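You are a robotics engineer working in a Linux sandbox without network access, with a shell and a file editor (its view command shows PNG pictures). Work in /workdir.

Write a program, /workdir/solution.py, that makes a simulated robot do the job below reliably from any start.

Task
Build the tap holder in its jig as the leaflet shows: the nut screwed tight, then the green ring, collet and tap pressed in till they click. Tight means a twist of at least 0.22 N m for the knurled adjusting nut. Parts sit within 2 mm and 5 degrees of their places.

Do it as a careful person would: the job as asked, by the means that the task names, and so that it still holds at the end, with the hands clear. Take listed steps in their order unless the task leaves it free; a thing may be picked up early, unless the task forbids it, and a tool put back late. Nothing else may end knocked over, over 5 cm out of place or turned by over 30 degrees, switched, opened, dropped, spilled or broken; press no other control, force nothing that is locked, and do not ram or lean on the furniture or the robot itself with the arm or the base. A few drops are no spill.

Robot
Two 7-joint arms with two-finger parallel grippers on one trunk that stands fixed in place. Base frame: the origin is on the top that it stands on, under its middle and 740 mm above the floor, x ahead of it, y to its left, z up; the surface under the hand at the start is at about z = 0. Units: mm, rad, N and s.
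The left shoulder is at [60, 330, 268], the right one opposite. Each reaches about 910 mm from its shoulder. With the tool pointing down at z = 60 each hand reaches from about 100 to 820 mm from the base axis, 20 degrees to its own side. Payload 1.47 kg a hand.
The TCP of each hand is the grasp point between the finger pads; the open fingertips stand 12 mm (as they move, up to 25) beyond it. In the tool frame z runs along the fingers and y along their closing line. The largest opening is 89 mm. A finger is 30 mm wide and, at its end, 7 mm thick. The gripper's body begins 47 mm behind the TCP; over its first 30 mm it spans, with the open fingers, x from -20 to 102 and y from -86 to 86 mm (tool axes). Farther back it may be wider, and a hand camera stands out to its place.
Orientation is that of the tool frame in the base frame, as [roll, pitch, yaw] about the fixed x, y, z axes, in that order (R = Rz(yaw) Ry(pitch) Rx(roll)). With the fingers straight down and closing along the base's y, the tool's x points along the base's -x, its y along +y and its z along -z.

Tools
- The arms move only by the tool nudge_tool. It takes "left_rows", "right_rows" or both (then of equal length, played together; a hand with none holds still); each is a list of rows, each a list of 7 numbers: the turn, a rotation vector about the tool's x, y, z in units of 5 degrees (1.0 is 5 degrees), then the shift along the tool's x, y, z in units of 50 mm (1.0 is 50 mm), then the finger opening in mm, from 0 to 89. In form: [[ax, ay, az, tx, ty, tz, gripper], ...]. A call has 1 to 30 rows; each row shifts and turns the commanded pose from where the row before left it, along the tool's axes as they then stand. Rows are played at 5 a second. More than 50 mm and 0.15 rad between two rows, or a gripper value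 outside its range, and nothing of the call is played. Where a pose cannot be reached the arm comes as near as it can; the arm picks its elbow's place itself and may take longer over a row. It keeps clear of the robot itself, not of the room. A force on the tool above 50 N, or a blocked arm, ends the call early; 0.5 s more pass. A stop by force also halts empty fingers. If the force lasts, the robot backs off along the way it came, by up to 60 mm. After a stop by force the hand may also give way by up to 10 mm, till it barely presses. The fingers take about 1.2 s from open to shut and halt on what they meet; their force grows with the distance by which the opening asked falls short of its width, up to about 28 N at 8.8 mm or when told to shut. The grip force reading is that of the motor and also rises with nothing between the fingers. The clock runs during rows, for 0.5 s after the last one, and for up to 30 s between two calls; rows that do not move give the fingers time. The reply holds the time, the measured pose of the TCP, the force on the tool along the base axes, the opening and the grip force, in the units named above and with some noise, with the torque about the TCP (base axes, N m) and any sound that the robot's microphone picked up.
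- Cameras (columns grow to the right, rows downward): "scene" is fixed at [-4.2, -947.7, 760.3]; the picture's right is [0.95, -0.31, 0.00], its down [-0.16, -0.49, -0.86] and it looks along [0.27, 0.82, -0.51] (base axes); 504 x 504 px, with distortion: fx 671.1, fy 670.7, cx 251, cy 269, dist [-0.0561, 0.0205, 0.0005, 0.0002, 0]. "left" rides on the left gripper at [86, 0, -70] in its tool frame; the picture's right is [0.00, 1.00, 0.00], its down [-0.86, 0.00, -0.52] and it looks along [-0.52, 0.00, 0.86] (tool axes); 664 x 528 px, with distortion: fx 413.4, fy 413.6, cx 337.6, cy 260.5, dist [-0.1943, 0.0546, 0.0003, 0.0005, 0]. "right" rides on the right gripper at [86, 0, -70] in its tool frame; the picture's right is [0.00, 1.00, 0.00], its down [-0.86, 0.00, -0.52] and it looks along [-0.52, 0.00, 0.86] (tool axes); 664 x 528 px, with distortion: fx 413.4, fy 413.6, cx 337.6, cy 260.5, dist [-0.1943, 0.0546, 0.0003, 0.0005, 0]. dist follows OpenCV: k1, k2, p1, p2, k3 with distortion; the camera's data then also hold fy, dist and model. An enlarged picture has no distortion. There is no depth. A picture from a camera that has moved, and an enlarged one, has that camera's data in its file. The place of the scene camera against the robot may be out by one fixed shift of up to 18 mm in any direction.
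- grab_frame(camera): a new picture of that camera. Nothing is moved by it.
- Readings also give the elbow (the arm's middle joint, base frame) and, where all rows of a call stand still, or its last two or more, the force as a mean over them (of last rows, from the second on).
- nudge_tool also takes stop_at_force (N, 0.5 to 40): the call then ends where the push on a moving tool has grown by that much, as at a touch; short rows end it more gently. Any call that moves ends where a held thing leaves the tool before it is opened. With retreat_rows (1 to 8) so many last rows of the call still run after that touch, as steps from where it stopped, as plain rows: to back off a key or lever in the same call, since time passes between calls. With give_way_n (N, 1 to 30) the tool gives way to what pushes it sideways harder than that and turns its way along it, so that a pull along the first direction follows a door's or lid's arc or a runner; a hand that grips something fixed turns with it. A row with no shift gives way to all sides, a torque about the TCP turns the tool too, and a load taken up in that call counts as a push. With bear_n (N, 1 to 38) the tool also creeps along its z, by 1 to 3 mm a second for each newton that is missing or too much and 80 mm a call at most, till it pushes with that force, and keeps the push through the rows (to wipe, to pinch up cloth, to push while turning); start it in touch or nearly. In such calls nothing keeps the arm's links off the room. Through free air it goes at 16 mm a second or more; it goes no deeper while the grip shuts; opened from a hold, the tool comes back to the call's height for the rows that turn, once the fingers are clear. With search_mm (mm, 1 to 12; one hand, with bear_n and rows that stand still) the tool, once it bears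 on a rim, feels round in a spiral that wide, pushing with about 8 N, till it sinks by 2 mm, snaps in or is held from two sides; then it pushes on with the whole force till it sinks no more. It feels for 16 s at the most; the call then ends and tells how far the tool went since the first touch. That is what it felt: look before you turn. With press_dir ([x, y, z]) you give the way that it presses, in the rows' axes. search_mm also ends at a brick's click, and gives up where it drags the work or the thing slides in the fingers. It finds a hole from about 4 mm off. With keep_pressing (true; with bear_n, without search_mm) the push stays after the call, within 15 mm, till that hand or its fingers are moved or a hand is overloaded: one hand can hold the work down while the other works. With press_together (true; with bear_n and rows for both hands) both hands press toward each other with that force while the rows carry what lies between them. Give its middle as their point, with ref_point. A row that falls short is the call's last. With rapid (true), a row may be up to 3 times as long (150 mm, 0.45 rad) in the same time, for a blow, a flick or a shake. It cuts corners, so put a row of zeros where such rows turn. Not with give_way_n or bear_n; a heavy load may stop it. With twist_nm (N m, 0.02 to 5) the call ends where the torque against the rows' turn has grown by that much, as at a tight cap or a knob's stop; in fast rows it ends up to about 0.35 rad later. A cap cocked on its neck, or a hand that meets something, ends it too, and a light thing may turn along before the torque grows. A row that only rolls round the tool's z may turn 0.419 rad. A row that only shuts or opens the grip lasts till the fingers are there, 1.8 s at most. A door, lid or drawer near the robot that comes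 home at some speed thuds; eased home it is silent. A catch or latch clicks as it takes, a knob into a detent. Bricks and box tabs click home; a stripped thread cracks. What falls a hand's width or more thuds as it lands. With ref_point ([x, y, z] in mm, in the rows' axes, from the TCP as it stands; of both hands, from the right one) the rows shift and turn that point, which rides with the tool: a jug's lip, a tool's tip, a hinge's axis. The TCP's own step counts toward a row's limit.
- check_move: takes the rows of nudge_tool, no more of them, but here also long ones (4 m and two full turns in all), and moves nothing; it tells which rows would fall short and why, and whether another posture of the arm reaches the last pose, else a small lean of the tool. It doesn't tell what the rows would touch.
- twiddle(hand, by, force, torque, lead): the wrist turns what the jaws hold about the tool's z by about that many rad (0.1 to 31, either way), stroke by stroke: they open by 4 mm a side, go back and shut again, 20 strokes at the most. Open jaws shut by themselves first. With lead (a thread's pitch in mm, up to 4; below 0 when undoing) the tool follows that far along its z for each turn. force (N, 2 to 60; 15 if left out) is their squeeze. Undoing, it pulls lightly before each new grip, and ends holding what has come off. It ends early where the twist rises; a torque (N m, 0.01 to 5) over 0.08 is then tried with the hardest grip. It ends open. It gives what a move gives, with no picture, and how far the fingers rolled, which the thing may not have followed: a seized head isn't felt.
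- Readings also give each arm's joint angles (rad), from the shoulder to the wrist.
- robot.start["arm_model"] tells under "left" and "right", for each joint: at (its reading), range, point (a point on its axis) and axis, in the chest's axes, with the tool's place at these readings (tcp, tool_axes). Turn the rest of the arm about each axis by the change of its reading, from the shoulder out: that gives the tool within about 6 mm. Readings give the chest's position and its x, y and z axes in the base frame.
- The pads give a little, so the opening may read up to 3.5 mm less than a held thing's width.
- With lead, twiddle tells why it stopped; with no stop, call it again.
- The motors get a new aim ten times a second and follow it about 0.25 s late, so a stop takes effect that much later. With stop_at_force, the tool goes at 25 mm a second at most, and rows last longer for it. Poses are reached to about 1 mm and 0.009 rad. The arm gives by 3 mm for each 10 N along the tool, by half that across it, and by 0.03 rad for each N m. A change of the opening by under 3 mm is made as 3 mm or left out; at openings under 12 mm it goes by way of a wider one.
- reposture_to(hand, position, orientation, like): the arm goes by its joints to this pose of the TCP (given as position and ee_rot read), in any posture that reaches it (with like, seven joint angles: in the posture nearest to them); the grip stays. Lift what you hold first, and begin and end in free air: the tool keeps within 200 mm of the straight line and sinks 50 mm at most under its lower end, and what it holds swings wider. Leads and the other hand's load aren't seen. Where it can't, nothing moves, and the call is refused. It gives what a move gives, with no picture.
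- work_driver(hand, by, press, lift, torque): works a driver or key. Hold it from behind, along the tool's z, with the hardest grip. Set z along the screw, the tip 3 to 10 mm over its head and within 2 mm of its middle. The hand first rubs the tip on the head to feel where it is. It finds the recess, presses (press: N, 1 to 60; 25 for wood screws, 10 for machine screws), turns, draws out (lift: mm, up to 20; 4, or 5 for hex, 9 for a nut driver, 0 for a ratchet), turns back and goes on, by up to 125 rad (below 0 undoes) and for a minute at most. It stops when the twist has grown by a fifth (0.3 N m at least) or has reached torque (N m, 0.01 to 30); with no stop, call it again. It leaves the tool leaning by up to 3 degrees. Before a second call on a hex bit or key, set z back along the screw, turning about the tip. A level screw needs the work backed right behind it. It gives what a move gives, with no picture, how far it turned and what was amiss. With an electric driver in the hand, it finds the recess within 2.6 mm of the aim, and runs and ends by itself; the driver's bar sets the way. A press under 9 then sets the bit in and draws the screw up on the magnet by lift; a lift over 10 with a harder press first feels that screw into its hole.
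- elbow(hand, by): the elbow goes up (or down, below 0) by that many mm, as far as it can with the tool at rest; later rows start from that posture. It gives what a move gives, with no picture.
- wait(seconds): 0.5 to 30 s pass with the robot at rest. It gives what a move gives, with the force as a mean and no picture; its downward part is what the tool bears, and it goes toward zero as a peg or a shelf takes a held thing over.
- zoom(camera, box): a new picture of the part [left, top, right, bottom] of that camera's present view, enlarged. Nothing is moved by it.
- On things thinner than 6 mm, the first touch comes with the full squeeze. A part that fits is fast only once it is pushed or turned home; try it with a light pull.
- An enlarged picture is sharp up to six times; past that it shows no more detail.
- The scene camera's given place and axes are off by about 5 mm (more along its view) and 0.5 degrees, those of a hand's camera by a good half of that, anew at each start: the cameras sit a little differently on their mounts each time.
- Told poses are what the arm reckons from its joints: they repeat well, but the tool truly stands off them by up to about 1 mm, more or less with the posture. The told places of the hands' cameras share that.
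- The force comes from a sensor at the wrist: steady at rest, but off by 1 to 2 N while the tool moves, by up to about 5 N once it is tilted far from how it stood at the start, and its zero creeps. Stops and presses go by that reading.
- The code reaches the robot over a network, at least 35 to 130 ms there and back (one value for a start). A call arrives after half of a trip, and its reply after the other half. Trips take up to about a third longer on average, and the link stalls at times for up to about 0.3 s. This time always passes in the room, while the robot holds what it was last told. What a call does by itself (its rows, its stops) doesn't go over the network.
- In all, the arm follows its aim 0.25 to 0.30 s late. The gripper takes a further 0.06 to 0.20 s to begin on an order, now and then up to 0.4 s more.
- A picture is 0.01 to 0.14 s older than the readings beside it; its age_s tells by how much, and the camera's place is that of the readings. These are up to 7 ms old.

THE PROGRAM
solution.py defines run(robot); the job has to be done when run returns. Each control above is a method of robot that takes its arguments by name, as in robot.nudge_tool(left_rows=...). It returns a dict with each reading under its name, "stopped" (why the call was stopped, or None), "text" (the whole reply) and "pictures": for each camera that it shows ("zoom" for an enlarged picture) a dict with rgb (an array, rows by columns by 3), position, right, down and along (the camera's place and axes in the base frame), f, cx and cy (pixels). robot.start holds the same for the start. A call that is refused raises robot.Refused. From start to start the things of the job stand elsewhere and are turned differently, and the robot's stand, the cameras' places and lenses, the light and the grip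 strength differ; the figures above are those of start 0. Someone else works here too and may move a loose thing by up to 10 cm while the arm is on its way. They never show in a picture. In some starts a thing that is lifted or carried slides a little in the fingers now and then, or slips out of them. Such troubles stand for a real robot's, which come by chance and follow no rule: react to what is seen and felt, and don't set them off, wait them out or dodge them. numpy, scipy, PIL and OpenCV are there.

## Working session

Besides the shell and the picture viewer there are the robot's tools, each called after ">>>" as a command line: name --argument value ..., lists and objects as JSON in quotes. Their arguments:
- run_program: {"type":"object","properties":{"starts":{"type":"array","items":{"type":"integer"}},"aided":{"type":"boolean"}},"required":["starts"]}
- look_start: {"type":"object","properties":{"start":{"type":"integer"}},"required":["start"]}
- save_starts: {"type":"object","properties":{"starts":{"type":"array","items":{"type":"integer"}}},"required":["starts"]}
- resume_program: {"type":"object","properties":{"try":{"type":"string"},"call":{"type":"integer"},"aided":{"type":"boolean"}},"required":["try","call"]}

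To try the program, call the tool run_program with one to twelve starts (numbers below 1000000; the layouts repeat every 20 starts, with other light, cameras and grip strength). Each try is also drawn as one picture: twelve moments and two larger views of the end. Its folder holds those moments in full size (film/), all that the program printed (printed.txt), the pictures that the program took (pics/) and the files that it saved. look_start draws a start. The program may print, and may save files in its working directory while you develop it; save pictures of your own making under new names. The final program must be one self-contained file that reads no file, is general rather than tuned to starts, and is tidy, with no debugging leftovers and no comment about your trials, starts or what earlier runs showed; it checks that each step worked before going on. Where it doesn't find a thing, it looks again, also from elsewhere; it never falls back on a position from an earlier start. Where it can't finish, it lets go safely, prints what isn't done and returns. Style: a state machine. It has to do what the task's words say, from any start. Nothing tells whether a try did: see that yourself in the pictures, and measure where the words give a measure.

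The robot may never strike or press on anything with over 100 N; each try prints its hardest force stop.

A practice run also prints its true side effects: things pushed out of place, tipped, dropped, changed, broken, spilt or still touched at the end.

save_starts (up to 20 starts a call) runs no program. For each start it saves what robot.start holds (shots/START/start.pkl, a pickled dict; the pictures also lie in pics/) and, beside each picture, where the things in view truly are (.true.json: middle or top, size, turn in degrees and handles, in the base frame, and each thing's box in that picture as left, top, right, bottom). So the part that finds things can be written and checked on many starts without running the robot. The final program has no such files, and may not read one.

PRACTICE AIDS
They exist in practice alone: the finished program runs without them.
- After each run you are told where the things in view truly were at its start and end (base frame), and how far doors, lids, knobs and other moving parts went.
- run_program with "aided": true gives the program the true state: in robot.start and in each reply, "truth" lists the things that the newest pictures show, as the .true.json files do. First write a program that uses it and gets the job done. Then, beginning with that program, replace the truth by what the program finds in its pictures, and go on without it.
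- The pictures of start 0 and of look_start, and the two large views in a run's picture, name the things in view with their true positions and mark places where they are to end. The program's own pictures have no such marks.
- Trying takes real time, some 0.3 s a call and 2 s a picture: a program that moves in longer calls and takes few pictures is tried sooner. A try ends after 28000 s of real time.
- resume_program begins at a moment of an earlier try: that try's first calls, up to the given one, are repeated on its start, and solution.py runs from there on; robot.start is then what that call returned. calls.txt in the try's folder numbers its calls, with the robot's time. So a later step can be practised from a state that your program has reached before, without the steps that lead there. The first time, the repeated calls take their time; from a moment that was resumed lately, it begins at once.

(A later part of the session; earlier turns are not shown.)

```bash
cd /workdir && cat dev/build.py dev/off.py dev/t2.py dev/lg.sh dev/v.py; ls dev runs; free -m; nproc
```

```text
"""build.py [final] [stop=expr] [resume=rundir:call]"""
import glob,sys,pickle
src=''.join(open(f).read() for f in sorted(glob.glob('/workdir/src/*.py')))
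A=dict(a.split('=',1) if '=' in a else (a,1) for a in sys.argv[1:])
if 'final' not in A:
    opt=''
    if 'stop' in A: opt+='def STOP(job, state): return %s\n'%A['stop']
    if 'resume' in A:
        d,c=A['resume'].split(':'); R=pickle.load(open(glob.glob('/workdir/runs/%s*/rec.pkl'%d)[0],'rb'))
        st={h:dict(p,rgb=p['rgb']) for h,p in R['start'].items()}
        pickle.dump(dict(start=st,call=int(c),mark=R['marks'][int(c)]),open('/workdir/dev/resume.pkl','wb'))
        import zlib,base64
        opt+='import zlib,base64\nRESUME=zlib.decompress(base64.b64decode(%r))\n'%base64.b64encode(zlib.compress(open('/workdir/dev/resume.pkl','rb').read()))
    if 'extra' in A: opt+=open(A['extra']).read()
    src+=open('/workdir/dev/tail.py').read().replace('#OPTIONS',opt)
open('/workdir/solution.py','w').write(src); compile(src,'s','exec'); print(len(src.split('\n')),'lines')
import glob,pickle,time,sys,os
os.environ['OMP_NUM_THREADS']=os.environ['OPENBLAS_NUM_THREADS']='1'
for f in sorted(glob.glob('/workdir/src/*.py')): exec(compile(open(f).read(),f,'exec'))
from PIL import Image
np.set_printoptions(precision=2,suppress=True,linewidth=200)
MOUNTS=pickle.load(open('/workdir/dev/mounts.pkl','rb'))
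def load(f):
    D=pickle.load(open(f,'rb')); cams={h:Camera(D['start'][h]) for h in ('left','right')}
    for h in cams: cams[h].mount=MOUNTS.get((f,h),np.eye(4))
    class L(dict):
        def __missing__(s,k):
            v=D['views'][k]; s[k]=View(v['picture'],cams[v['hand']],v['tool'],v['opening']); return s[k]
    return D,L(),cams
def overlay(v,things,label=''):
    im=v.rgb.copy()
    for t in things:
        p,_=t.shape.edges(apply(np.linalg.inv(t.pose),v.eye),300 if t.shape.size*v.f/np.linalg.norm(t.centre-v.eye)>120 else 60); p=apply(t.pose,p); p=p[v.shows(p)]
        for a,b in v.project(p): cv2.circle(im,(int(a*16),int(b*16)),14,(255,0,255),-1,cv2.LINE_AA,4)
    cv2.putText(im,label,(5,20),0,.6,(255,255,0),2); return im[:524,:660]
def sheet(ims,cols,out='/workdir/view/a.png',width=1980):
    ims=[cv2.resize(i,(660,524)) for i in ims]
    while len(ims)%cols: ims.append(ims[0]*0)
    M=np.vstack([np.hstack(ims[i:i+cols]) for i in range(0,len(ims),cols)]); k=min(1,width/M.shape[1])
    Image.fromarray(cv2.resize(M,None,fx=k,fy=k,interpolation=cv2.INTER_AREA)).save(out)
KINDS={'holder body':BODY,'friction disc':FRICTION_DISC,'drive ring':DRIVE_RING,'pressure plate':PRESSURE_PLATE,'wave spring':WAVE_SPRING,'slip washer':SLIP_WASHER,'knurled adjusting nut':NUT,'size ring':GREEN_RING,'tap collet':COLLET,'machine tap':TAP}
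FILES=sorted(glob.glob('/workdir/runs/01[67]_*/data.pkl'))

def true_pose(t):
    k=KINDS[t['name']]; c=np.array(t['centre'],float); H=k.shape.height
    if t['tilt']==0: return flat(c[0],c[1],t['foot_top_z'][0])
def samples(name):
    for f in FILES:
        D,V,cams=load(f)
        for k,d in D['views'].items():
            if k.startswith('hover') and 'fine'+k[5:] in D['views']:
                tr=min((t for t in D['truth'] if t['name'] in KINDS and t['name'].split()[-1]==k.split('_')[1]),key=lambda t:np.linalg.norm(d['tool'][:2,3]-t['centre'][:2]))
                if tr['name']==name: yield f[23:25],tr,V[k],V['fine'+k[5:]],V['near'+k[5:]]

def rec(prefix):
    f=sorted(glob.glob('/workdir/runs/%s*/rec.pkl'%prefix))[0]
    R=pickle.load(open(f,'rb')); cams={h:Camera(R['start'][h]) for h in ('left','right')}
    for h in cams: cams[h].mount=R['mounts'][h]
    class L(dict):
        def __missing__(s,k):
            v=R['views'][k]; s[k]=View(dict(v['picture'],rgb=cv2.imdecode(v['picture']['rgb'],1)),cams[v['hand']],v['tool'],v['opening']); return s[k]
    return R,L(),cams
SHAPES=[k.shape for k in PLAINEST_FIRST]+[JIG,LEAFLET,TRUNK]+[b.bare for b in BOARDS]
NAMED={k.name:k.shape for k in PLAINEST_FIRST}; NAMED.update(jig=JIG,shaft=SHAFT_END)
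def bench_at(R,call):
    S=R['marks'][call]; th=lambda t:Thing(SHAPES[t[0]],*t[1:]); b=Bench()
    b.furniture={SHAPES[t[0]]:th(t) for t in S['furniture']}; b.loose=list(map(th,S['loose'])); b.built=list(map(th,S['built'])); return b,S
exec(open('/workdir/dev/off.py').read())
class H: pass
def fake(R,S,hand=None):
    h=H(); i=S['hand'] if hand is None else hand; n=('left','right')[i]; h.side=(1,-1)[i]; h.arm=Arm(R['model']['arm_model'][n],np.array(R['model']['chest position'])); h.aim=S['hands'][i]['aim']; h.q=h.arm.posture(h.aim)[0]; h.opening=89; h.width=22; return h
if __name__=='__main__':
  for run,call,kind in (('023_start40',88,BODY),('023_start47',102,BODY),('023_start46',537,COLLET)):
    R,V,cams=rec(run); b,S=bench_at(R,call); h=fake(R,S); p=Planner(h,b)
    o=p.resting_places(kind,S['hold']); print(run,len(o))
    for c,T in o[:14]: print(round(c,1),T[:3,3],T[:3,2],p.strain(shifted(T,Z*25)), p.room(shifted(T,Z*25),bulk(22),b.cloud(8.0)))
#!/bin/bash
# lg.sh run 'from' 'to' : compact part of the log
f=$(ls -d /workdir/runs/$1* | head -1)/log.txt
sed -n "/$2/,/$3/p" $f | grep -v "^    look " | sed -e 's/stopped in row \([0-9]*\) ([a-z]* hand): the force.*/STOP\1/' -e "s/{'stop_at_force': \([0-9.]*\)}/f\1/" -e 's/ Tz -\?0\.0[0-4]\?\b//' -e 's/\[ */[/g' -e 's/  */ /g' -e 's/ nudge//' -e 's/ [0-9]*s \([lr]\) / \1 /' -e 's/ q7 -\?[0-9.]*//' | cut -c1-${W:-175} | head -${N:-200}
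"""v.py run views... : sheet of recorded views with the fits made in them"""
exec(open('/workdir/dev/off.py').read())
R,V,cams=rec(sys.argv[1]); ims=[]
plain='plain' in sys.argv
for n in [int(a) for a in sys.argv[2:] if a.lstrip('-').isdigit()]:
    last={}
    for vs,name,pose,o in R['fits']:
        if n in vs: last[name]=Thing(NAMED[name],pose)
    ims.append(overlay(V[n],[] if plain else last.values(),'%d %s'%(n,R['views'][n]['state'])))
sheet(ims,min(len(ims),3) if len(ims)!=4 else 2)
dev:
build.py
col.py
collect.py
e1.py
e10.py
e11.py
e2.py
e3.py
e4.py
e5.py
e6.py
e7.py
e8.py
e9.py
ed.py
furn40.pkl
furn41.pkl
furn42.pkl
furn45.pkl
furn47.pkl
furn53.pkl
furn54.pkl
furn56.pkl
furn58.pkl
kin.py
lg.sh
lib0.py
lib1.py
lib2.py
m2.py
m3.py
m4.py
m_jig.py
m_jig0.py
m_parts.py
measure.py
mk.sh
mont.py
mount0.pkl
mount8.pkl
mounts.pkl
off.py
resume.pkl
show.py
show2.py
t.py
t1.py
t2.py
t3.py
t_bench.py
t_cal.py
t_dbg.py
t_dim.py
t_fit.py
t_furn.py
t_make.py
t_s.py
t_s2.py
t_spot.py
tail.py
v.py
variants.py
x_ins.py
x_reach.py

runs:
002_start1
003_start0
004_start0
005_start8
006_start8
007_start20
007_start21
007_start22
007_start23
008_start8
009_start8
010_start8
011_start8
012_start8
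013_start8
014_start8
015_start8
016_start40
017_start41
017_start42
017_start45
017_start47
017_start53
017_start54
017_start56
017_start58
018_start41
019_start41
020_start41
020_start43
020_start44
020_start46
021_start43
022_start41
023_start40
023_start42
023_start43
023_start44
023_start46
023_start47
023_start53
023_start54
024_start41
024_start43
024_start44
024_start46
025_start60
025_start61
025_start62
025_start65
025_start66
025_start67
025_start68
025_start69
025_start70
025_start71
025_start72
025_start73
               total        used        free      shared  buff/cache   available
Mem:            3984         290        3773          13          88        3693
Swap:              0           0           0
2
```

```bash
cd /workdir && cat dev/tail.py; cat runs/025_start72/printed.txt | tail -20; tail -60 runs/025_start72/log.txt | cut -c1-200
```

```text
# ================= development only: logging and recording
import pickle, time, traceback
np.set_printoptions(precision=2, suppress=True, linewidth=200)
LOG = open('log.txt', 'w', buffering=1)
_print = print
def print(*a):
    _print('  !!', *a, file=LOG)
    if 'is home' not in a[0]: _print(*a)
def log(*a):
    _print(*a, file=LOG)
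REC = dict(views=[], fits=[])
CLOCK = [0.0]; TRUTH = {}
_look, _call, _align = Hand.look, Hand.call, align
def _short(T): return '%s r%s' % (T[:3, 3].round(1), np.degrees(Rotation.from_matrix(T[:3, :3] @ DOWN).as_euler('xyz')).round(1))
def look(self, *a):
    v = _look(self, *a); v.n = len(REC['views'])
    REC['views'].append(dict(picture=dict(v.picture, rgb=cv2.imencode('.png', v.rgb)[1]), hand=self.name, tool=v.tool, opening=v.opening, state=JOB.now, truth=self.robot.last.get('truth'), mount=self.camera.mount))
    log('    look', v.n, self.name); return v
Hand.look = look
def call(self, control, aim=None, **k):
    try: _call(self, control, aim, **k)
    finally:
        if aim is not None and not self.stopped:
            off = self.pose[:3, 3] - aim[:3, 3]; REC.setdefault('offs', []).append((self.name, self.robot.n, aim, self.pose, self.q, control, len(k.get(self.name + '_rows', [])), 'stop_at_force' in k))
            if np.linalg.norm(off) > 2.5: log('      OFF', off.round(1), 'q', self.q, repr(self.robot.last['text'][-200:]) if np.linalg.norm(off) > 3 else '')
Hand.call = call
_vi = View.__init__
def vi(self, picture, *a):
    _vi(self, picture, *a); self.picture = picture
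View.__init__ = vi
class Spy:
    def __init__(s, r): s.r = r; s.n = 0; s.last = {}; s.start = r.start; s.Refused = r.Refused
    def __getattr__(s, k):
        f = getattr(s.r, k)
        def g(**a):
            try: o = f(**a)
            except s.r.Refused as e:
                log('    REFUSED', k, str(e)[:150]); raise
            s.n += 1; s.last = o
            if k == 'check_move':
                if 'fall short' in o['text']: log('    check:', o['text'][:170])
            elif k != 'zoom':
                h = a.get('hand') or ('left' if 'left_rows' in a else 'right'); CLOCK[0] = o['clock']
                T = frame(Rotation.from_euler('xyz', o[h + '_ee_rot']).as_matrix(), o[h + '_position'])
                extra = {x: y for x, y in a.items() if not x.endswith('rows') and x not in ('hand', 'position', 'like', 'orientation')}
                more = ' | '.join(l for l in o['text'].split('\n') if not l.startswith(('clock', 'left', 'right', 'chest', 'stopped')))
                log('    #%d %.0fs %s %s n%d' % (s.n, o['clock'], h[0], k[:5], len(a.get(h + '_rows', []))), _short(T), 'w%.1f' % o[h + '_grip_width'], 'F', np.array(o[h + '_wrist_force']).round(1), 'Tz', o[h + '_torque'][2], 'q7 %.1f' % o[h + '_joint angles'][6], extra or '', (o['stopped'] or '')[:60], more[:150])
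            return o
        return g
def _wrap(cls, name, show):
    f = getattr(cls, name)
    def g(self, *a, **k):
        t = time.process_time(); r = f(self, *a, **k)
        log('   ', name, show(self, a, r), 't%.1f' % (time.process_time() - t)); return r
    setattr(cls, name, g)
def _th(t):
    if t is None: return 'None'
    n = KIND_OF[t.shape].name if t.shape in KIND_OF else 'size%d' % t.shape.size
    return '%s %s ax%s (%.2f %.2f)' % (n, t.centre.round(1), t.axis.round(2), t.outline, t.colour)
def _note(views, t):
    if t is not None: REC['fits'].append(([v.n for v in views], KIND_OF[t.shape].name if t.shape in KIND_OF else 'jig' if t.shape is JIG else 'shaft', t.pose, t.outline))
LASTFITS = []
def align(views, shape, pose, spread, reach, *a, **k):
    t = _align(views, shape, pose, spread, reach, *a, **k); LASTFITS.append(t)
    if k.get('screens') is not None and reach != 2.5:
        log('      fit', _th(t), 'moved', (t.centre - apply(pose, shape.middle)).round(2)); _note(views, t)
    return t
_wrap(Bench, 'make_out', lambda s, a, r: _th(r))
_wrap(Bench, 'spot', lambda s, a, r: a[0].name + ' ' + _th(r))
_wrap(Bench, 'take_stock', lambda s, a, r: '; '.join(_th(t) for t in s.loose if KIND_OF[t.shape] in a[1] and (t.outline < .6 or len(set(a[1])) == 1)))
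_wrap(Bench, 'find_furniture', lambda s, a, r: '\n        '.join([''] + [_th(t) + ' yaw %.1f' % np.degrees(heading(t.pose[:3, 0])) for t in s.furniture.values()]))
_wrap(Planner, 'grasp', lambda s, a, r: r and '%s lean %.0f hold %s open %.0f' % (_short(r.tool), np.degrees(lean_of(r.hold)), r.hold[:3, 3].round(1), r.opening))
_wrap(Planner, 'carry', lambda s, a, r: r)
_mh = Job.measure_hold
def mh(self, view):
    old = self.hold; LASTFITS.clear(); _mh(self, view); _note([view], Thing(self.kind.shape, view.tool @ self.hold))
    log('    hold', self.hold[:3, 3].round(2), self.hold[:3, 2].round(3), 'was', old[:3, 3].round(2), old[:3, 2].round(3), np.array([t.outline for t in LASTFITS]))
Job.measure_hold = mh
_lu = Job.line_up
def lu(self):
    _lu(self); t = best_of(LASTFITS[-5:]); log('    mouth', _th(t), np.array([t.outline for t in LASTFITS[-5:]])); REC['fits'].append(([len(REC['views']) - 1], 'jig' if t.shape is JIG else 'shaft' if t.shape is SHAFT_END else 'collet', t.pose, t.outline))
Job.line_up = lu
for _s in State:
    if _s is not State.END:
        def _mk(f, nm):
            def g(self):
                self.now = nm + ' ' + (self.kind.name if self.steps else '')
                log('==', self.now, 'call', self.robot.n, 'clock %.0f' % CLOCK[0], 'tries', self.tries, 'real %.0f cpu %.0f' % (time.time() - T0, time.process_time()))
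                REC.setdefault('marks', {})[self.robot.n] = _snapshot(self, nm)
                if STOP(self, nm): return State.END
                return f(self)
            return g
        setattr(Job, _s.name.lower(), _mk(getattr(Job, _s.name.lower()), _s.name))
SHAPES = [k.shape for k in PLAINEST_FIRST] + [JIG, LEAFLET, TRUNK] + [b.bare for b in BOARDS]
def _snapshot(j, nm):
    th = lambda t: (SHAPES.index(t.shape), t.pose, t.outline, t.colour)
    return dict(state=nm, steps=len(j.steps), hand=j.hands.index(j.hand), parked=[j.hands.index(h) for h in j.parked], hold=j.hold, axis=j.axis, part=j.bench.loose.index(j.part) if j.part in j.bench.loose else None,
                furniture=[th(t) for t in j.bench.furniture.values()], loose=[th(t) for t in j.bench.loose], built=[th(t) for t in j.bench.built],
                hands=[dict(aim=h.aim, opening=h.opening, held_width=h.held_width, sounds=h.sounds, mount=h.camera.mount) for h in j.hands])
def STOP(job, state): return False
RESUME = None
T0 = time.time()
#OPTIONS
def run(robot):
    global JOB
    spy = Spy(robot); first = None
    if RESUME:
        R = pickle.loads(RESUME); spy.start = dict(robot.start, pictures=R['start']); spy.n = R['call']
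    REC['start'] = {h: spy.start['pictures'][h] for h in ('left', 'right')}; REC['model'] = {k: v for k, v in spy.start.items() if k != 'pictures'}
    JOB = j = Job(spy)
    if RESUME:
        S = R['mark']; th = lambda t: Thing(SHAPES[t[0]], *t[1:])
        j.steps = LEAFLET_STEPS[-S['steps']:]; j.hand = j.hands[S['hand']]; j.parked = [j.hands[i] for i in S['parked']]; j.hold, j.axis = S['hold'], S['axis']; j.calibrated = list(j.hands); j.surveys = 1
        j.bench.furniture = {SHAPES[t[0]]: th(t) for t in S['furniture']}; j.bench.loose = list(map(th, S['loose'])); j.bench.built = list(map(th, S['built']))
        j.part = None if S['part'] is None else j.bench.loose[S['part']]
        for h, d in zip(j.hands, S['hands']): h.camera.mount = d.pop('mount'); h.__dict__.update(d)
        real = Job.survey; done = []
        def once(self):
            if done: return real(self)
            done.append(1); return State[S['state']]
        Job.survey = once
    try: j.run()
    except Exception:
        log(traceback.format_exc()); _print(traceback.format_exc()[-600:])
    REC['mounts'] = {h.name: h.camera.mount for h in j.hands}; log('mounts', [(h.camera.mount[:3, 3], np.degrees(rotation_between(np.eye(4), h.camera.mount))) for h in j.hands])
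    pickle.dump(REC, open('rec.pkl', 'wb'))
the drive ring seems to have moved
the drive ring seems to have moved
the drive ring seems to have moved
== GRASP collet call 574 clock 1157 tries 3 real 2441 cpu 210
    grasp None t37.5
== FIND collet call 574 clock 1157 tries 4 real 2480 cpu 247
    #575 1188s r nudge n2 [ 369.4 -184.8  200.9] r[ -0.2  -0.1 119.9] w88.8 F [ 0.5 -0.6  0.5] Tz 0.0 q7 1.4   
    #576 1191s r repos n0 [ 149.8 -679.5  400.2] r[ -0.1   0.1 135.1] w88.8 F [ 0.5 -0.6 -0.1] Tz 0.0 q7 -0.4   
    #577 1195s l repos n0 [ 383.6 -169.6  199.9] r[  0.2  -0.1 150.1] w88.8 F [ 0.9 -1.7  0.6] Tz -0.03 q7 0.5   
    #579 1198s l nudge n2 [ 382.4 -169.8  155.8] r[  0.2  -0.1 150.1] w88.8 F [ 1.1 -2.1  1. ] Tz -0.03 q7 0.6   
    look 71 left
    #581 1200s l nudge n2 [ 382.  -169.9  200.3] r[  0.2  -0.1 150.1] w88.8 F [ 0.8 -1.8  0.3] Tz -0.02 q7 0.6   
    #582 1202s l repos n0 [ 330.4 -184.1  200.7] r[-0.  -0.1 59.8] w88.8 F [ 1.2 -2.   0.6] Tz -0.01 q7 -0.9   
    #584 1204s l nudge n2 [ 331.1 -184.   156.3] r[-0.  -0.1 60. ] w88.8 F [ 1.4 -2.3  0.5] Tz -0.01 q7 -0.9   
    look 72 left
      fit collet [ 350.2 -151.7   19.7] ax[0.66 0.72 0.21] (0.63 0.85) moved [-0.   -0.02  0.05]
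    make_out collet [ 350.2 -151.7   19.7] ax[0.66 0.72 0.21] (0.63 0.85) t1.5
== GRASP collet call 585 clock 1204 tries 4 real 2516 cpu 250
    grasp None t32.0
== FIND collet call 585 clock 1204 tries 5 real 2550 cpu 282
    #586 1235s l nudge n2 [ 330.5 -184.1  200.2] r[ 0.1  0.  59.9] w88.8 F [ 0.9 -2.1  0.1] Tz 0.0 q7 -0.9   
    #587 1240s l repos n0 [149.3 679.9 400.9] r[   0.    -0.1 -134.9] w88.8 F [ 1.  -2.1  0.9] Tz -0.02 q7 -0.4   
    #588 1242s r repos n0 [ 382.9 -132.2  200.1] r[  -0.    -0.1 -149.9] w88.8 F [ 0.4 -0.4  0.1] Tz 0.0 q7 -0.0   
    #590 1244s r nudge n2 [ 382.9 -132.9  155.3] r[  -0.    -0.1 -150. ] w88.8 F [ 0.4 -0.4  0.1] Tz 0.0 q7 -0.0   
    look 73 right
    #592 1246s r nudge n2 [ 382.4 -132.6  199.8] r[  -0.1    0.  -150. ] w88.8 F [ 0.4 -0.4 -0.1] Tz 0.01 q7 -0.0   
    #593 1249s r repos n0 [ 369.2 -184.7  199.7] r[ -0.1   0.1 119.8] w88.8 F [ 0.6 -0.2 -0.2] Tz 0.01 q7 1.4   
    #595 1250s r nudge n2 [ 368.9 -184.8  154.9] r[ -0.    0.1 120. ] w88.8 F [ 0.5 -0.5  0. ] Tz 0.01 q7 1.4   
    look 74 right
      fit collet [ 350.  -151.4   20.4] ax[0.67 0.71 0.22] (0.77 0.77) moved [ 0.   -0.01  0.02]
    make_out collet [ 350.  -151.4   20.4] ax[0.67 0.71 0.22] (0.77 0.77) t1.6
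== GRASP collet call 596 clock 1250 tries 5 real 2586 cpu 284
    grasp None t38.1
== FIND collet call 596 clock 1250 tries 6 real 2626 cpu 322
    #597 1282s r nudge n2 [ 369.2 -184.6  200.5] r[ -0.2   0.1 119.9] w88.8 F [ 0.5 -0.3 -0.3] Tz 0.0 q7 1.4   
    #598 1285s r repos n0 [ 149.8 -680.   399.7] r[ -0.2   0.1 135. ] w88.8 F [ 0.6 -0.3 -0.2] Tz 0.01 q7 -0.4   
    #599 1289s l repos n0 [ 383.7 -170.2  200.1] r[ -0.   -0.1 150. ] w88.8 F [ 0.8 -1.8  0.5] Tz -0.02 q7 0.5   
    #601 1291s l nudge n2 [ 382.4 -170.1  155.7] r[ -0.   -0.1 150. ] w88.8 F [ 0.8 -1.5  0.8] Tz -0.01 q7 0.6   
    look 75 left
    #603 1293s l nudge n2 [ 382.8 -169.9  200.7] r[ -0.   -0.1 150. ] w88.8 F [ 1.1 -1.7  0.6] Tz -0.01 q7 0.6   
    #604 1296s l repos n0 [ 330.8 -184.5  199.9] r[ 0.  -0.2 59.8] w88.8 F [ 0.9 -1.7  0.6] Tz -0.01 q7 -0.9   
    #606 1298s l nudge n2 [ 331.1 -184.4  156.3] r[-0.  -0.2 59.9] w88.8 F [ 0.9 -1.8  0.5] Tz -0.02 q7 -0.9   
    look 76 left
      fit collet [ 350.3 -151.6   19.4] ax[0.67 0.72 0.21] (0.62 0.84) moved [ 0.   -0.    0.01]
    make_out collet [ 350.3 -151.6   19.4] ax[0.67 0.72 0.21] (0.62 0.84) t1.6
== GRASP collet call 607 clock 1298 tries 6 real 2664 cpu 324
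    grasp None t31.0
== FIND collet call 607 clock 1298 tries 7 real 2695 cpu 355
    #608 1329s l nudge n2 [ 330.6 -183.7  199.8] r[-0.  -0.1 59.9] w88.8 F [ 1.1 -1.8  0.6] Tz -0.01 q7 -0.9   
    #609 1332s l repos n0 [149.4 680.  401.2] r[   0.2    0.  -135. ] w88.8 F [ 1.2 -1.8  0.6] Tz -0.02 q7 -0.4   
    #610 1335s r repos n0 [ 382.4 -132.3  199.3] r[   0.2   -0.2 -150.1] w88.8 F [ 0.8 -0.4  0. ] Tz 0.01 q7 0.0   
    #612 1336s r nudge n2 [ 383.3 -132.6  154.9] r[   0.     0.  -150.1] w88.8 F [ 0.5 -0.2 -0.1] Tz 0.0 q7 0.0   
    look 77 right
    #614 1338s r nudge n2 [ 382.6 -132.9  200. ] r[   0.     0.2 -150.1] w88.8 F [ 0.2 -0.5  0. ] Tz 0.0 q7 -0.0   
    #615 1341s r repos n0 [ 369.6 -184.7  199.8] r[ -0.1  -0.2 120.1] w88.8 F [ 0.9 -0.1  0.2] Tz 0.01 q7 1.4   
    #617 1342s r nudge n2 [ 369.  -184.7  154.6] r[ -0.1  -0.1 120.2] w88.8 F [ 0.5 -0.3  0.3] Tz 0.01 q7 1.4   
    look 78 right
      fit collet [ 350.2 -151.4   20.6] ax[0.67 0.71 0.22] (0.76 0.80) moved [ 0.01 -0.01  0.02]
    make_out collet [ 350.2 -151.4   20.6] ax[0.67 0.71 0.22] (0.76 0.80) t1.6
== GRASP collet call 618 clock 1342 tries 7 real 2730 cpu 358
    grasp None t38.3
== FIND collet call 618 clock 1342 tries 8 real 2769 cpu 396
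mounts [(array([ 2.17, -1.49,  5.52]), array([-0.12, -0.11, -0.13])), (array([-0.94, -1.42, -1.56]), array([ 0.01,  0.06, -0.02]))]
```

```bash
cd /workdir && cat runs/025_start73/printed.txt | tail -20; grep -n "==\|>>\|truth" runs/025_start73/log.txt | tail -40 | cut -c1-220
```

```text
the collet seems to have moved
the collet isn't where it seemed to be
249:== INSERT friction disc call 215 clock 448 tries 1 real 1153 cpu 95
262:== CHECK friction disc call 225 clock 468 tries 1 real 1200 cpu 95
270:== FIND pressure plate call 231 clock 481 tries 1 real 1222 cpu 95
283:== GRASP pressure plate call 244 clock 499 tries 1 real 1243 cpu 97
296:== INSERT pressure plate call 256 clock 518 tries 1 real 1265 cpu 98
308:== CHECK pressure plate call 265 clock 535 tries 1 real 1300 cpu 99
316:== FIND wave spring call 271 clock 547 tries 1 real 1322 cpu 99
330:== GRASP wave spring call 285 clock 568 tries 1 real 1343 cpu 100
343:== INSERT wave spring call 297 clock 589 tries 1 real 1369 cpu 104
356:== CHECK wave spring call 307 clock 607 tries 1 real 1411 cpu 105
364:== FIND wave spring call 313 clock 619 tries 1 real 1436 cpu 105
377:== GRASP wave spring call 325 clock 635 tries 1 real 1453 cpu 106
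390:== INSERT wave spring call 337 clock 655 tries 1 real 1479 cpu 109
403:== CHECK wave spring call 347 clock 673 tries 1 real 1529 cpu 110
411:== FIND slip washer call 353 clock 684 tries 1 real 1551 cpu 110
431:== GRASP slip washer call 366 clock 703 tries 1 real 1572 cpu 111
444:== INSERT slip washer call 378 clock 724 tries 1 real 1599 cpu 115
456:== CHECK slip washer call 387 clock 740 tries 1 real 1635 cpu 115
464:== FIND adjusting nut call 393 clock 752 tries 1 real 1661 cpu 115
477:== GRASP adjusting nut call 405 clock 768 tries 1 real 1679 cpu 117
490:== INSERT adjusting nut call 417 clock 790 tries 1 real 1703 cpu 120
502:== SCREW adjusting nut call 426 clock 806 tries 1 real 1749 cpu 121
506:== CHECK adjusting nut call 429 clock 924 tries 1 real 2001 cpu 121
514:== FIND green ring call 435 clock 935 tries 1 real 2017 cpu 121
526:== GRASP green ring call 446 clock 948 tries 1 real 2031 cpu 122
539:== INSERT green ring call 458 clock 974 tries 1 real 2062 cpu 132
550:== PRESS green ring call 466 clock 988 tries 1 real 2090 cpu 132
562:== CHECK green ring call 477 clock 1004 tries 1 real 2138 cpu 133
568:== FIND collet call 481 clock 1011 tries 1 real 2154 cpu 133
580:== GRASP collet call 492 clock 1025 tries 1 real 2171 cpu 134
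589:== FIND collet call 499 clock 1034 tries 2 real 2180 cpu 134
609:== FIND collet call 515 clock 1055 tries 3 real 2206 cpu 139
619:== GRASP collet call 524 clock 1068 tries 3 real 2219 cpu 140
640:== FIND collet call 544 clock 1104 tries 4 real 2252 cpu 141
648:== FIND collet call 547 clock 1111 tries 5 real 2259 cpu 141
659:== GRASP collet call 557 clock 1124 tries 5 real 2273 cpu 143
680:== FIND collet call 577 clock 1155 tries 6 real 2301 cpu 143
688:== FIND collet call 581 clock 1160 tries 7 real 2308 cpu 144
699:== GRASP collet call 591 clock 1172 tries 7 real 2322 cpu 145
720:== FIND collet call 611 clock 1208 tries 8 real 2355 cpu 146
```

```bash
cd /workdir && N=150 dev/lg.sh 025_start73 'FIND collet call 481' 'mounts'
```

```text
== FIND collet call 481 clock 1011 tries 1 real 2154 cpu 133
 #482 r n1 [350.4 -50.1 156.2] r[0. -0.3 168. ] w88.7 F [0.1 0.1 -0.6] 
 #483 r n2 [349.8 -50.2 199.9] r[0. -0.3 168. ] w88.7 F [0. -0.5 -0.7] 
 #484 r repos n0 [261.9 -400.8 199.6] r[-0.2 -12.1 150. ] w88.7 F [0.7 0. -0.9] 
 #486 r n2 [261.8 -399.9 134.7] r[-0.1 -12.3 150. ] w88.7 F [0.6 -0.2 -0.9] 
 #488 r n2 [262.4 -400.6 199.9] r[-0.1 -12. 150. ] w88.7 F [0.3 -0.1 -1.3] 
 #489 r repos n0 [262.4 -335.2 199.9] r[0.2 -12. -149.7] w88.7 F [0.5 -0.6 -0.6] 
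 #491 r n2 [261.7 -335.7 134.9] r[0.1 -12.2 -150. ] w88.7 F [0.1 -0.4 -1.1] 
 fit collet [206.1 -368.7 10.9] ax[0.89 0.45 0. ] (0.82 0.42) moved [-0.02 0. 0.01]
 make_out collet [206.1 -368.7 10.9] ax[0.89 0.45 0. ] (0.82 0.42) t1.1
== GRASP collet call 492 clock 1025 tries 1 real 2171 cpu 134
 grasp [221. -361.2 31.4] r[0. -34.9 -153.3] lean 55 hold [-13.9 0. 34.7] open 38 t0.1
 #493 r n2 [261.9 -335. 200.5] r[0.3 -11.9 -150. ] w88.7 F [0.5 -0.5 -0.4] 
 #494 r repos n0 [250.1 -346.2 199.9] r[0.1 -34.8 -153.3] w88.7 F [0.5 -0.3 -0.8] 
 #496 r n4 [249.6 -346.9 77.2] r[-0. -35.2 -153.4] w88.7 F [0.6 -0.5 -0.7] Tz -0.06 
 #498 r n1 [249.7 -346.8 77.4] r[-0. -35. -153.3] w38.4 F [0.5 -0.5 -0.7] Tz -0.06 
 fit collet [205.6 -368.7 11.1] ax[0.89 0.45 -0. ] (0.06 0.00) moved [-0.49 -0.03 0.2 ]
 !! the collet seems to have moved
== FIND collet call 499 clock 1034 tries 2 real 2180 cpu 134
 #500 r n1 [249.7 -346.9 77.4] r[-0. -35. -153.3] w88.7 F [0.5 -0.5 -0.7] Tz -0.05 
 #501 r n4 [250. -346.5 200.1] r[-0. -34.9 -153.3] w88.7 F [0.6 -0.5 -0.9] Tz -0.06 
 #502 r repos n0 [271.5 -369. 199.7] r[-0. -12.2 -179.9] w88.7 F [0. -0.2 -0.8] 
 #504 r n2 [271. -368.7 135.1] r[0.1 -12.1 180. ] w88.7 F [0.2 -0.2 -0.2] 
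 #506 r n2 [271.2 -369.1 199.9] r[0.2 -11.7 -179.9] w88.7 F [0.5 -0.3 -0.7] 
 #507 r repos n0 [238.2 -425.5 200. ] r[-0.1 -12.3 119.8] w88.7 F [0.7 -0.3 -0.6] 
 #509 r n2 [238.3 -425. 135.4] r[-0. -12.4 120. ] w88.7 F [0.7 -0.3 -0.6] 
 fit collet [242.2 -333. 25.1] ax[0.48 0.83 -0.28] (0.19 0.65) moved [0.5 -0.07 0.15]
 make_out None t1.1
 !! the collet isn't where it seemed to be
 #511 r n2 [238.9 -425.1 200.7] r[-0.1 -12. 120.1] w88.7 F [0.2 0. -0.8] 
 #512 r repos n0 [302.3 -423.8 266.4] r[-0. 0. 150.2] w88.7 F [0.3 -0.3 -0.6] 
 #514 r repos n0 [260.6 -272.7 265.5] r[0.3 -0.2 -119.8] w88.7 F [0.2 -0.3 -0.7] 
 spot collet collet [135.1 -382.4 10.5] ax[0.99 0.14 -0.01] (0.74 0.39) t2.3
 take_stock collet [135.1 -382.4 10.5] ax[0.99 0.14 -0.01] (0.74 0.39) t2.3
== FIND collet call 515 clock 1055 tries 3 real 2206 cpu 139
 #516 r repos n0 [191.5 -415.3 200. ] r[-0.1 -12. 150.1] w88.7 F [0.4 -0.1 -0.7] 
 #518 r n2 [191.6 -415. 135.3] r[-0.2 -12.1 150.1] w88.7 F [0.7 -0.4 -0.5] 
 #520 r n2 [191.2 -415.2 200.3] r[0. -11.9 150.1] w88.7 F [0.4 -0.3 -0.5] 
 #521 r repos n0 [135.3 -447.6 199.8] r[0. -12.2 89.8] w88.7 F [0.2 0.1 -0.8] 
 #523 r n2 [134.8 -447.2 135. ] r[0.1 -12.2 90. ] w88.7 F [0.6 0.1 -0.7] 
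 fit collet [135.6 -383. 11. ] ax[0.99 0.14 0.01] (0.77 0.48) moved [-0.02 -0.05 0.07]
 make_out collet [135.6 -383. 11. ] ax[0.99 0.14 0.01] (0.77 0.48) t0.9
== GRASP collet call 524 clock 1068 tries 3 real 2219 cpu 140
 grasp [152.9 -380.5 29.2] r[0. 56.2 8.2] lean 33 hold [2.6 0. 36.8] open 38 t0.0
 #525 r n4 [135.2 -447.8 270.6] r[0. -12. 90.] w88.7 F [0.6 -0.3 -1. ] 
 #526 r repos n0 [200.7 -373.9 269.7] r[0.1 56.1 8.2] w88.7 F [0.4 -0.5 -0.9] Tz -0.07 
 #528 r n6 [200.7 -373.6 61.7] r[0.2 56.3 8.3] w88.7 F [0.8 -0.2 -0.8] 
 check: right hand would fall short: row 1 (row 1: the arm would meet the robot's body; short by 22.0 mm and 0.0 rad; no clear posture reaches the last pose from here; it does
 grasp [151.8 -380.7 31.7] r[0. -34.2 -171.8] lean 55 hold [-13.9 0. 34.7] open 38 t0.0
 #530 r n6 [200.7 -373.5 269.7] r[0.3 56. 8.4] w88.7 F [0.4 -0.5 -1.1] Tz -0.07 
 #531 r repos n0 [183.5 -376.2 270. ] r[0.2 -34.3 -171.9] w88.7 F [0.3 -0.7 -1. ] Tz -0.06 
 #533 r n5 [182.3 -376.1 78.5] r[0.1 -34.7 -171.9] w88.7 F [0.5 -0.4 -0.9] 
 check: right hand would fall short: row 1 (row 1: the arm would meet the robot's body; short by 35.0 mm and 0.0 rad; no clear posture reaches the last pose from here)
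 grasp [152.9 -380.5 29.2] r[0. 56.2 8.2] lean 33 hold [2.6 0. 36.8] open 38 t0.2
 #535 r n5 [182.9 -376.1 269.3] r[0.1 -34.1 -172. ] w88.7 F [0.3 -0.5 -1. ] Tz -0.05 
 #536 r repos n0 [201.3 -373.5 270.2] r[-0.1 56.3 8.2] w88.7 F [0.5 -0.5 -1.1] Tz -0.07 
 #538 r n6 [200.9 -373.8 61.9] r[0.1 56.5 8.3] w88.7 F [0.5 -0.3 -0.8] 
 check: right hand would fall short: row 1 (row 1: the arm would meet the robot's body; short by 22.0 mm and 0.0 rad; no clear posture reaches the last pose from here; it does
 grasp [151.8 -380.7 31.7] r[0. -34.2 -171.8] lean 55 hold [-13.9 0. 34.7] open 38 t0.2
 #540 r n6 [200.9 -373.8 270.5] r[0.1 56.2 8.4] w88.7 F [1. -0.2 -0.3] Tz -0.05 
 #541 r repos n0 [182.7 -376.3 269.5] r[0. -34.3 -171.8] w88.7 F [0.4 -0.3 -1.1] 
 #543 r n5 [182. -376.1 78.3] r[-0. -34.5 -171.9] w88.7 F [0.8 -0.3 -0.7] 
 check: right hand would fall short: row 1 (row 1: the arm would meet the robot's body; short by 35.0 mm and 0.0 rad; no clear posture reaches the last pose from here)
== FIND collet call 544 clock 1104 tries 4 real 2252 cpu 141
 #545 r n4 [183.1 -375.9 200. ] r[0.1 -34. -171.9] w88.7 F [0.6 -0.3 -1.2] 
 #546 r repos n0 [150.3 -679.1 400.3] r[0. -0.2 134.9] w88.7 F [0.3 -0.1 -0.6] 
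 #547 l n1 [149.9 680.3 400.1] r[0. 0.1 -135.1] w88.7 F [-0.7 0.8 0.6] 
 REFUSED reposture_to it found no way there; nothing moved
 OFF [-42.2 1030.7 200.1] q [-0.87 -0.39 -0.34 1.91 -0.13 1.6 -0.4 ] "93]\nright_elbow: [2.1, -292.0, 558.0]\nleft joints allow a turn about the tool's z of: [3.665, -3.665]\n
 REFUSED reposture_to it found no way there; nothing moved
 OFF [-42.2 1030.7 200.1] q [-0.87 -0.39 -0.34 1.91 -0.13 1.6 -0.4 ] "93]\nright_elbow: [2.1, -292.0, 558.0]\nleft joints allow a turn about the tool's z of: [3.665, -3.665]\n
== FIND collet call 547 clock 1111 tries 5 real 2259 cpu 141
 #548 l repos n0 [149.9 680.3 400.1] r[0. 0.1 -135.1] w88.7 F [-0.9 0.7 0.4] 
 #549 r repos n0 [191.8 -416.1 200.2] r[0. -12.1 149.8] w88.7 F [0.5 -0.2 -0.9] 
 #551 r n2 [192.2 -416.3 136.3] r[0. -12.3 149.8] w88.7 F [0.5 0. -0.8] 
 #553 r n2 [192.7 -415.6 200.5] r[0. -12. 149.8] w88.7 F [0.3 -0.3 -0.7] 
 #554 r repos n0 [135.8 -448.5 200.5] r[-0.1 -12.1 90. ] w88.7 F [0.3 0.1 -0.8] 
 #556 r n2 [135.7 -448.5 136.1] r[0.1 -12.2 90.2] w88.7 F [0.2 -0.1 -1. ] 
 fit collet [135.5 -382.8 10.5] ax[0.99 0.14 0.01] (0.77 0.49) moved [-0.03 -0.04 0.09]
 make_out collet [135.5 -382.8 10.5] ax[0.99 0.14 0.01] (0.77 0.49) t1.0
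== GRASP collet call 557 clock 1124 tries 5 real 2273 cpu 143
 grasp [151.7 -380.4 31.2] r[0. -34.2 -171.7] lean 55 hold [-13.9 0. 34.7] open 38 t0.0
 #558 r n2 [135.8 -447.9 200.1] r[0. -12. 90.2] w88.7 F [0.3 -0.2 -1.1] 
 #559 r repos n0 [183.5 -376.4 200. ] r[0.1 -34.2 -171.8] w88.7 F [0.7 -0.3 -1.1] 
 #561 r n4 [182.7 -376. 78.3] r[0.1 -34.4 -171.9] w88.7 F [0.5 -0.1 -0.5] 
 check: right hand would fall short: row 1 (row 1: the arm would meet the robot's body; short by 35.0 mm and 0.0 rad; no clear posture reaches the last pose from here)
 grasp [152.7 -380.3 28.6] r[-0. 56.2 8.3] lean 33 hold [2.6 0. 36.8] open 38 t0.0
 #563 r n5 [183. -376.2 269.6] r[0.1 -33.9 -171.9] w88.7 F [0.2 -0.2 -0.8] 
 #564 r repos n0 [201.6 -373.2 270.6] r[-0.2 56.4 8.2] w88.7 F [0.4 -0.2 -0.8] 
 #566 r n6 [200.8 -373.4 61.3] r[0.2 56.4 8.4] w88.7 F [0.5 -0.1 -0.8] 
 check: right hand would fall short: row 1 (row 1: the arm would meet the robot's body; short by 22.0 mm and 0.0 rad; no clear posture reaches the last pose from here; it does
 grasp [152.7 -380.3 28.6] r[-0. 56.2 8.3] lean 33 hold [2.6 0. 36.8] open 38 t0.2
 #568 r n4 [201.3 -373.5 200.7] r[0.2 55.9 8.4] w88.7 F [0.5 -0.7 -0.8] Tz -0.1 
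 #569 r repos n0 [201.4 -373.4 200.6] r[0.3 56.1 8.5] w88.7 F [0.6 -0.3 -0.9] Tz -0.06 
 #571 r n4 [201. -373.4 61.8] r[0.3 56.4 8.4] w88.7 F [0.4 -0.7 -0.4] Tz -0.1 
 check: right hand would fall short: row 1 (row 1: the arm would meet the robot's body; short by 22.0 mm and 0.0 rad; no clear posture reaches the last pose from here; it does
 grasp [151.7 -380.4 31.2] r[0. -34.2 -171.7] lean 55 hold [-13.9 0. 34.7] open 38 t0.2
 #573 r n6 [200.5 -373.4 270.3] r[0.2 55.9 8.4] w88.7 F [0.4 -0.3 -1.2] 
 #574 r repos n0 [182.9 -376.3 269.8] r[0.4 -34.2 -171.9] w88.7 F [0.5 -0.4 -1. ] 
 #576 r n5 [182.7 -376.1 78.2] r[-0.2 -34.4 -171.6] w88.7 F [0.6 0. -0.9] 
 check: right hand would fall short: row 1 (row 1: the arm would meet the robot's body; short by 35.0 mm and 0.0 rad; no clear posture reaches the last pose from here)
== FIND collet call 577 clock 1155 tries 6 real 2301 cpu 143
 #578 r n4 [183.4 -375.9 200.4] r[-0.1 -33.8 -171.7] w88.7 F [0.6 -0.5 -0.8] Tz -0.06 
 #579 r repos n0 [148.7 -681. 400.1] r[0. 0.1 134.7] w88.7 F [0.4 0.1 -0.9] 
 #581 r n1 [150.2 -680.4 400.2] r[0.2 0. 134.9] w88.7 F [0.3 0.2 -0.8] 
 REFUSED reposture_to it found no way there; nothing moved
 OFF [-42.1 1030.4 200.1] q [-0.87 -0.39 -0.34 1.91 -0.13 1.6 -0.4 ] "3]\nright_elbow: [2.1, -292.0, 557.0]\nright joints allow a turn about the tool's z of: [3.665, -3.665]\n
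 REFUSED reposture_to it found no way there; nothing moved
 OFF [-42.1 1030.4 200.1] q [-0.87 -0.39 -0.34 1.91 -0.13 1.6 -0.4 ] "3]\nright_elbow: [2.1, -292.0, 557.0]\nright joints allow a turn about the tool's z of: [3.665, -3.665]\n
== FIND collet call 581 clock 1160 tries 7 real 2308 cpu 144
 #582 l repos n0 [150.1 680.1 400. ] r[0. 0.1 -135.1] w88.7 F [-0.8 0.8 0.5] 
 #583 r repos n0 [192.1 -414.8 200.3] r[0.3 -11.9 150.1] w88.7 F [0.5 0.1 -0.6] 
 #585 r n2 [192.2 -415.3 135.6] r[0.2 -12.1 150.1] w88.7 F [0.3 -0.2 -0.9] 
 #587 r n2 [191.8 -415.7 200.9] r[0.3 -11.7 150.1] w88.7 F [0.4 0. -0.6] 
 #588 r repos n0 [135.5 -448.5 200.3] r[-0.1 -11.9 90.1] w88.7 F [0.4 -0.3 -1. ] 
 #590 r n2 [134.9 -448.1 135.5] r[-0.1 -12.1 90. ] w88.7 F [0.4 -0.1 -0.5] 
 fit collet [135.7 -382.9 10.8] ax[0.99 0.14 0.02] (0.75 0.47) moved [-0.03 -0.04 0.06]
 make_out collet [135.7 -382.9 10.8] ax[0.99 0.14 0.02] (0.75 0.47) t1.1
== GRASP collet call 591 clock 1172 tries 7 real 2322 cpu 145
 grasp [153. -380.4 29. ] r[0. 56.1 8.3] lean 33 hold [2.6 0. 36.8] open 38 t0.0
 #592 r n4 [135.6 -448.4 270.2] r[-0.1 -11.9 90. ] w88.7 F [0.5 -0.2 -1. ] 
 #593 r repos n0 [201.6 -373.9 270.2] r[-0.3 56.1 8. ] w88.7 F [0.3 -0.4 -1. ] Tz -0.06 
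 #595 r n6 [201.5 -373.9 61.9] r[-0.2 56.5 8.1] w88.7 F [0.8 -0.5 -0.7] Tz -0.08 
 check: right hand would fall short: row 1 (row 1: the arm would meet the robot's body; short by 21.0 mm and 0.0 rad; no clear posture reaches the last pose from here; it does
 grasp [152. -380.6 31.6] r[0. -34.1 -171.7] lean 55 hold [-13.9 0. 34.7] open 38 t0.0
 #597 r n6 [201. -373.8 270.4] r[-0.1 56. 8.3] w88.7 F [0.5 -0.2 -0.8] Tz -0.05 
 #598 r repos n0 [183.1 -376.1 270.2] r[0.1 -34.3 -171.7] w88.7 F [0.6 -0.3 -0.8] 
 #600 r n5 [182.2 -376.3 78.2] r[-0.2 -34.3 -171.6] w88.7 F [0.9 -0.5 -0.9] Tz -0.06 
 check: right hand would fall short: row 1 (row 1: the arm would meet the robot's body; short by 35.0 mm and 0.0 rad; no clear posture reaches the last pose from here)
 grasp [153. -380.4 29. ] r[0. 56.1 8.3] lean 33 hold [2.6 0. 36.8] open 38 t0.2
 #602 r n5 [183. -376. 270.] r[-0.1 -33.9 -171.7] w88.7 F [0.4 -0.1 -0.7] 
 #603 r repos n0 [201.3 -373.5 270.8] r[-0.2 56.3 8.2] w88.7 F [0.8 -0.4 -0.9] Tz -0.07 
 #605 r n6 [201. -373.6 61.9] r[0.1 56.4 8.3] w88.7 F [0.6 -0.7 -0.7] Tz -0.09 
 check: right hand would fall short: row 1 (row 1: the arm would meet the robot's body; short by 21.0 mm and 0.0 rad; no clear posture reaches the last pose from here; it does
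 grasp [152. -380.6 31.6] r[0. -34.1 -171.7] lean 55 hold [-13.9 0. 34.7] open 38 t0.2
 #607 r n6 [201. -373.7 270.3] r[0.2 55.9 8.5] w88.7 F [0.7 -0.7 -1.1] Tz -0.11 
 #608 r repos n0 [183.6 -376.4 270.6] r[0.2 -34. -171.9] w88.7 F [0.3 -0.4 -1. ] 
 #610 r n5 [182.5 -376.3 78.5] r[-0.1 -34.4 -171.7] w88.7 F [0.5 -0.2 -1.3] 
 check: right hand would fall short: row 1 (row 1: the arm would meet the robot's body; short by 35.0 mm and 0.0 rad; no clear posture reaches the last pose from here)
== FIND collet call 611 clock 1208 tries 8 real 2355 cpu 146
mounts [(array([-2.63, -2.26, -2.53]), array([0.13, -0.43, 0.08])), (array([-2.14, 0.55, -3.67]), array([-0.09, 0.26, -0.05]))]
```

```bash
cd /workdir && python3 dev/v.py 025_start72 73 74 75 76
```

```text
(no output)
```

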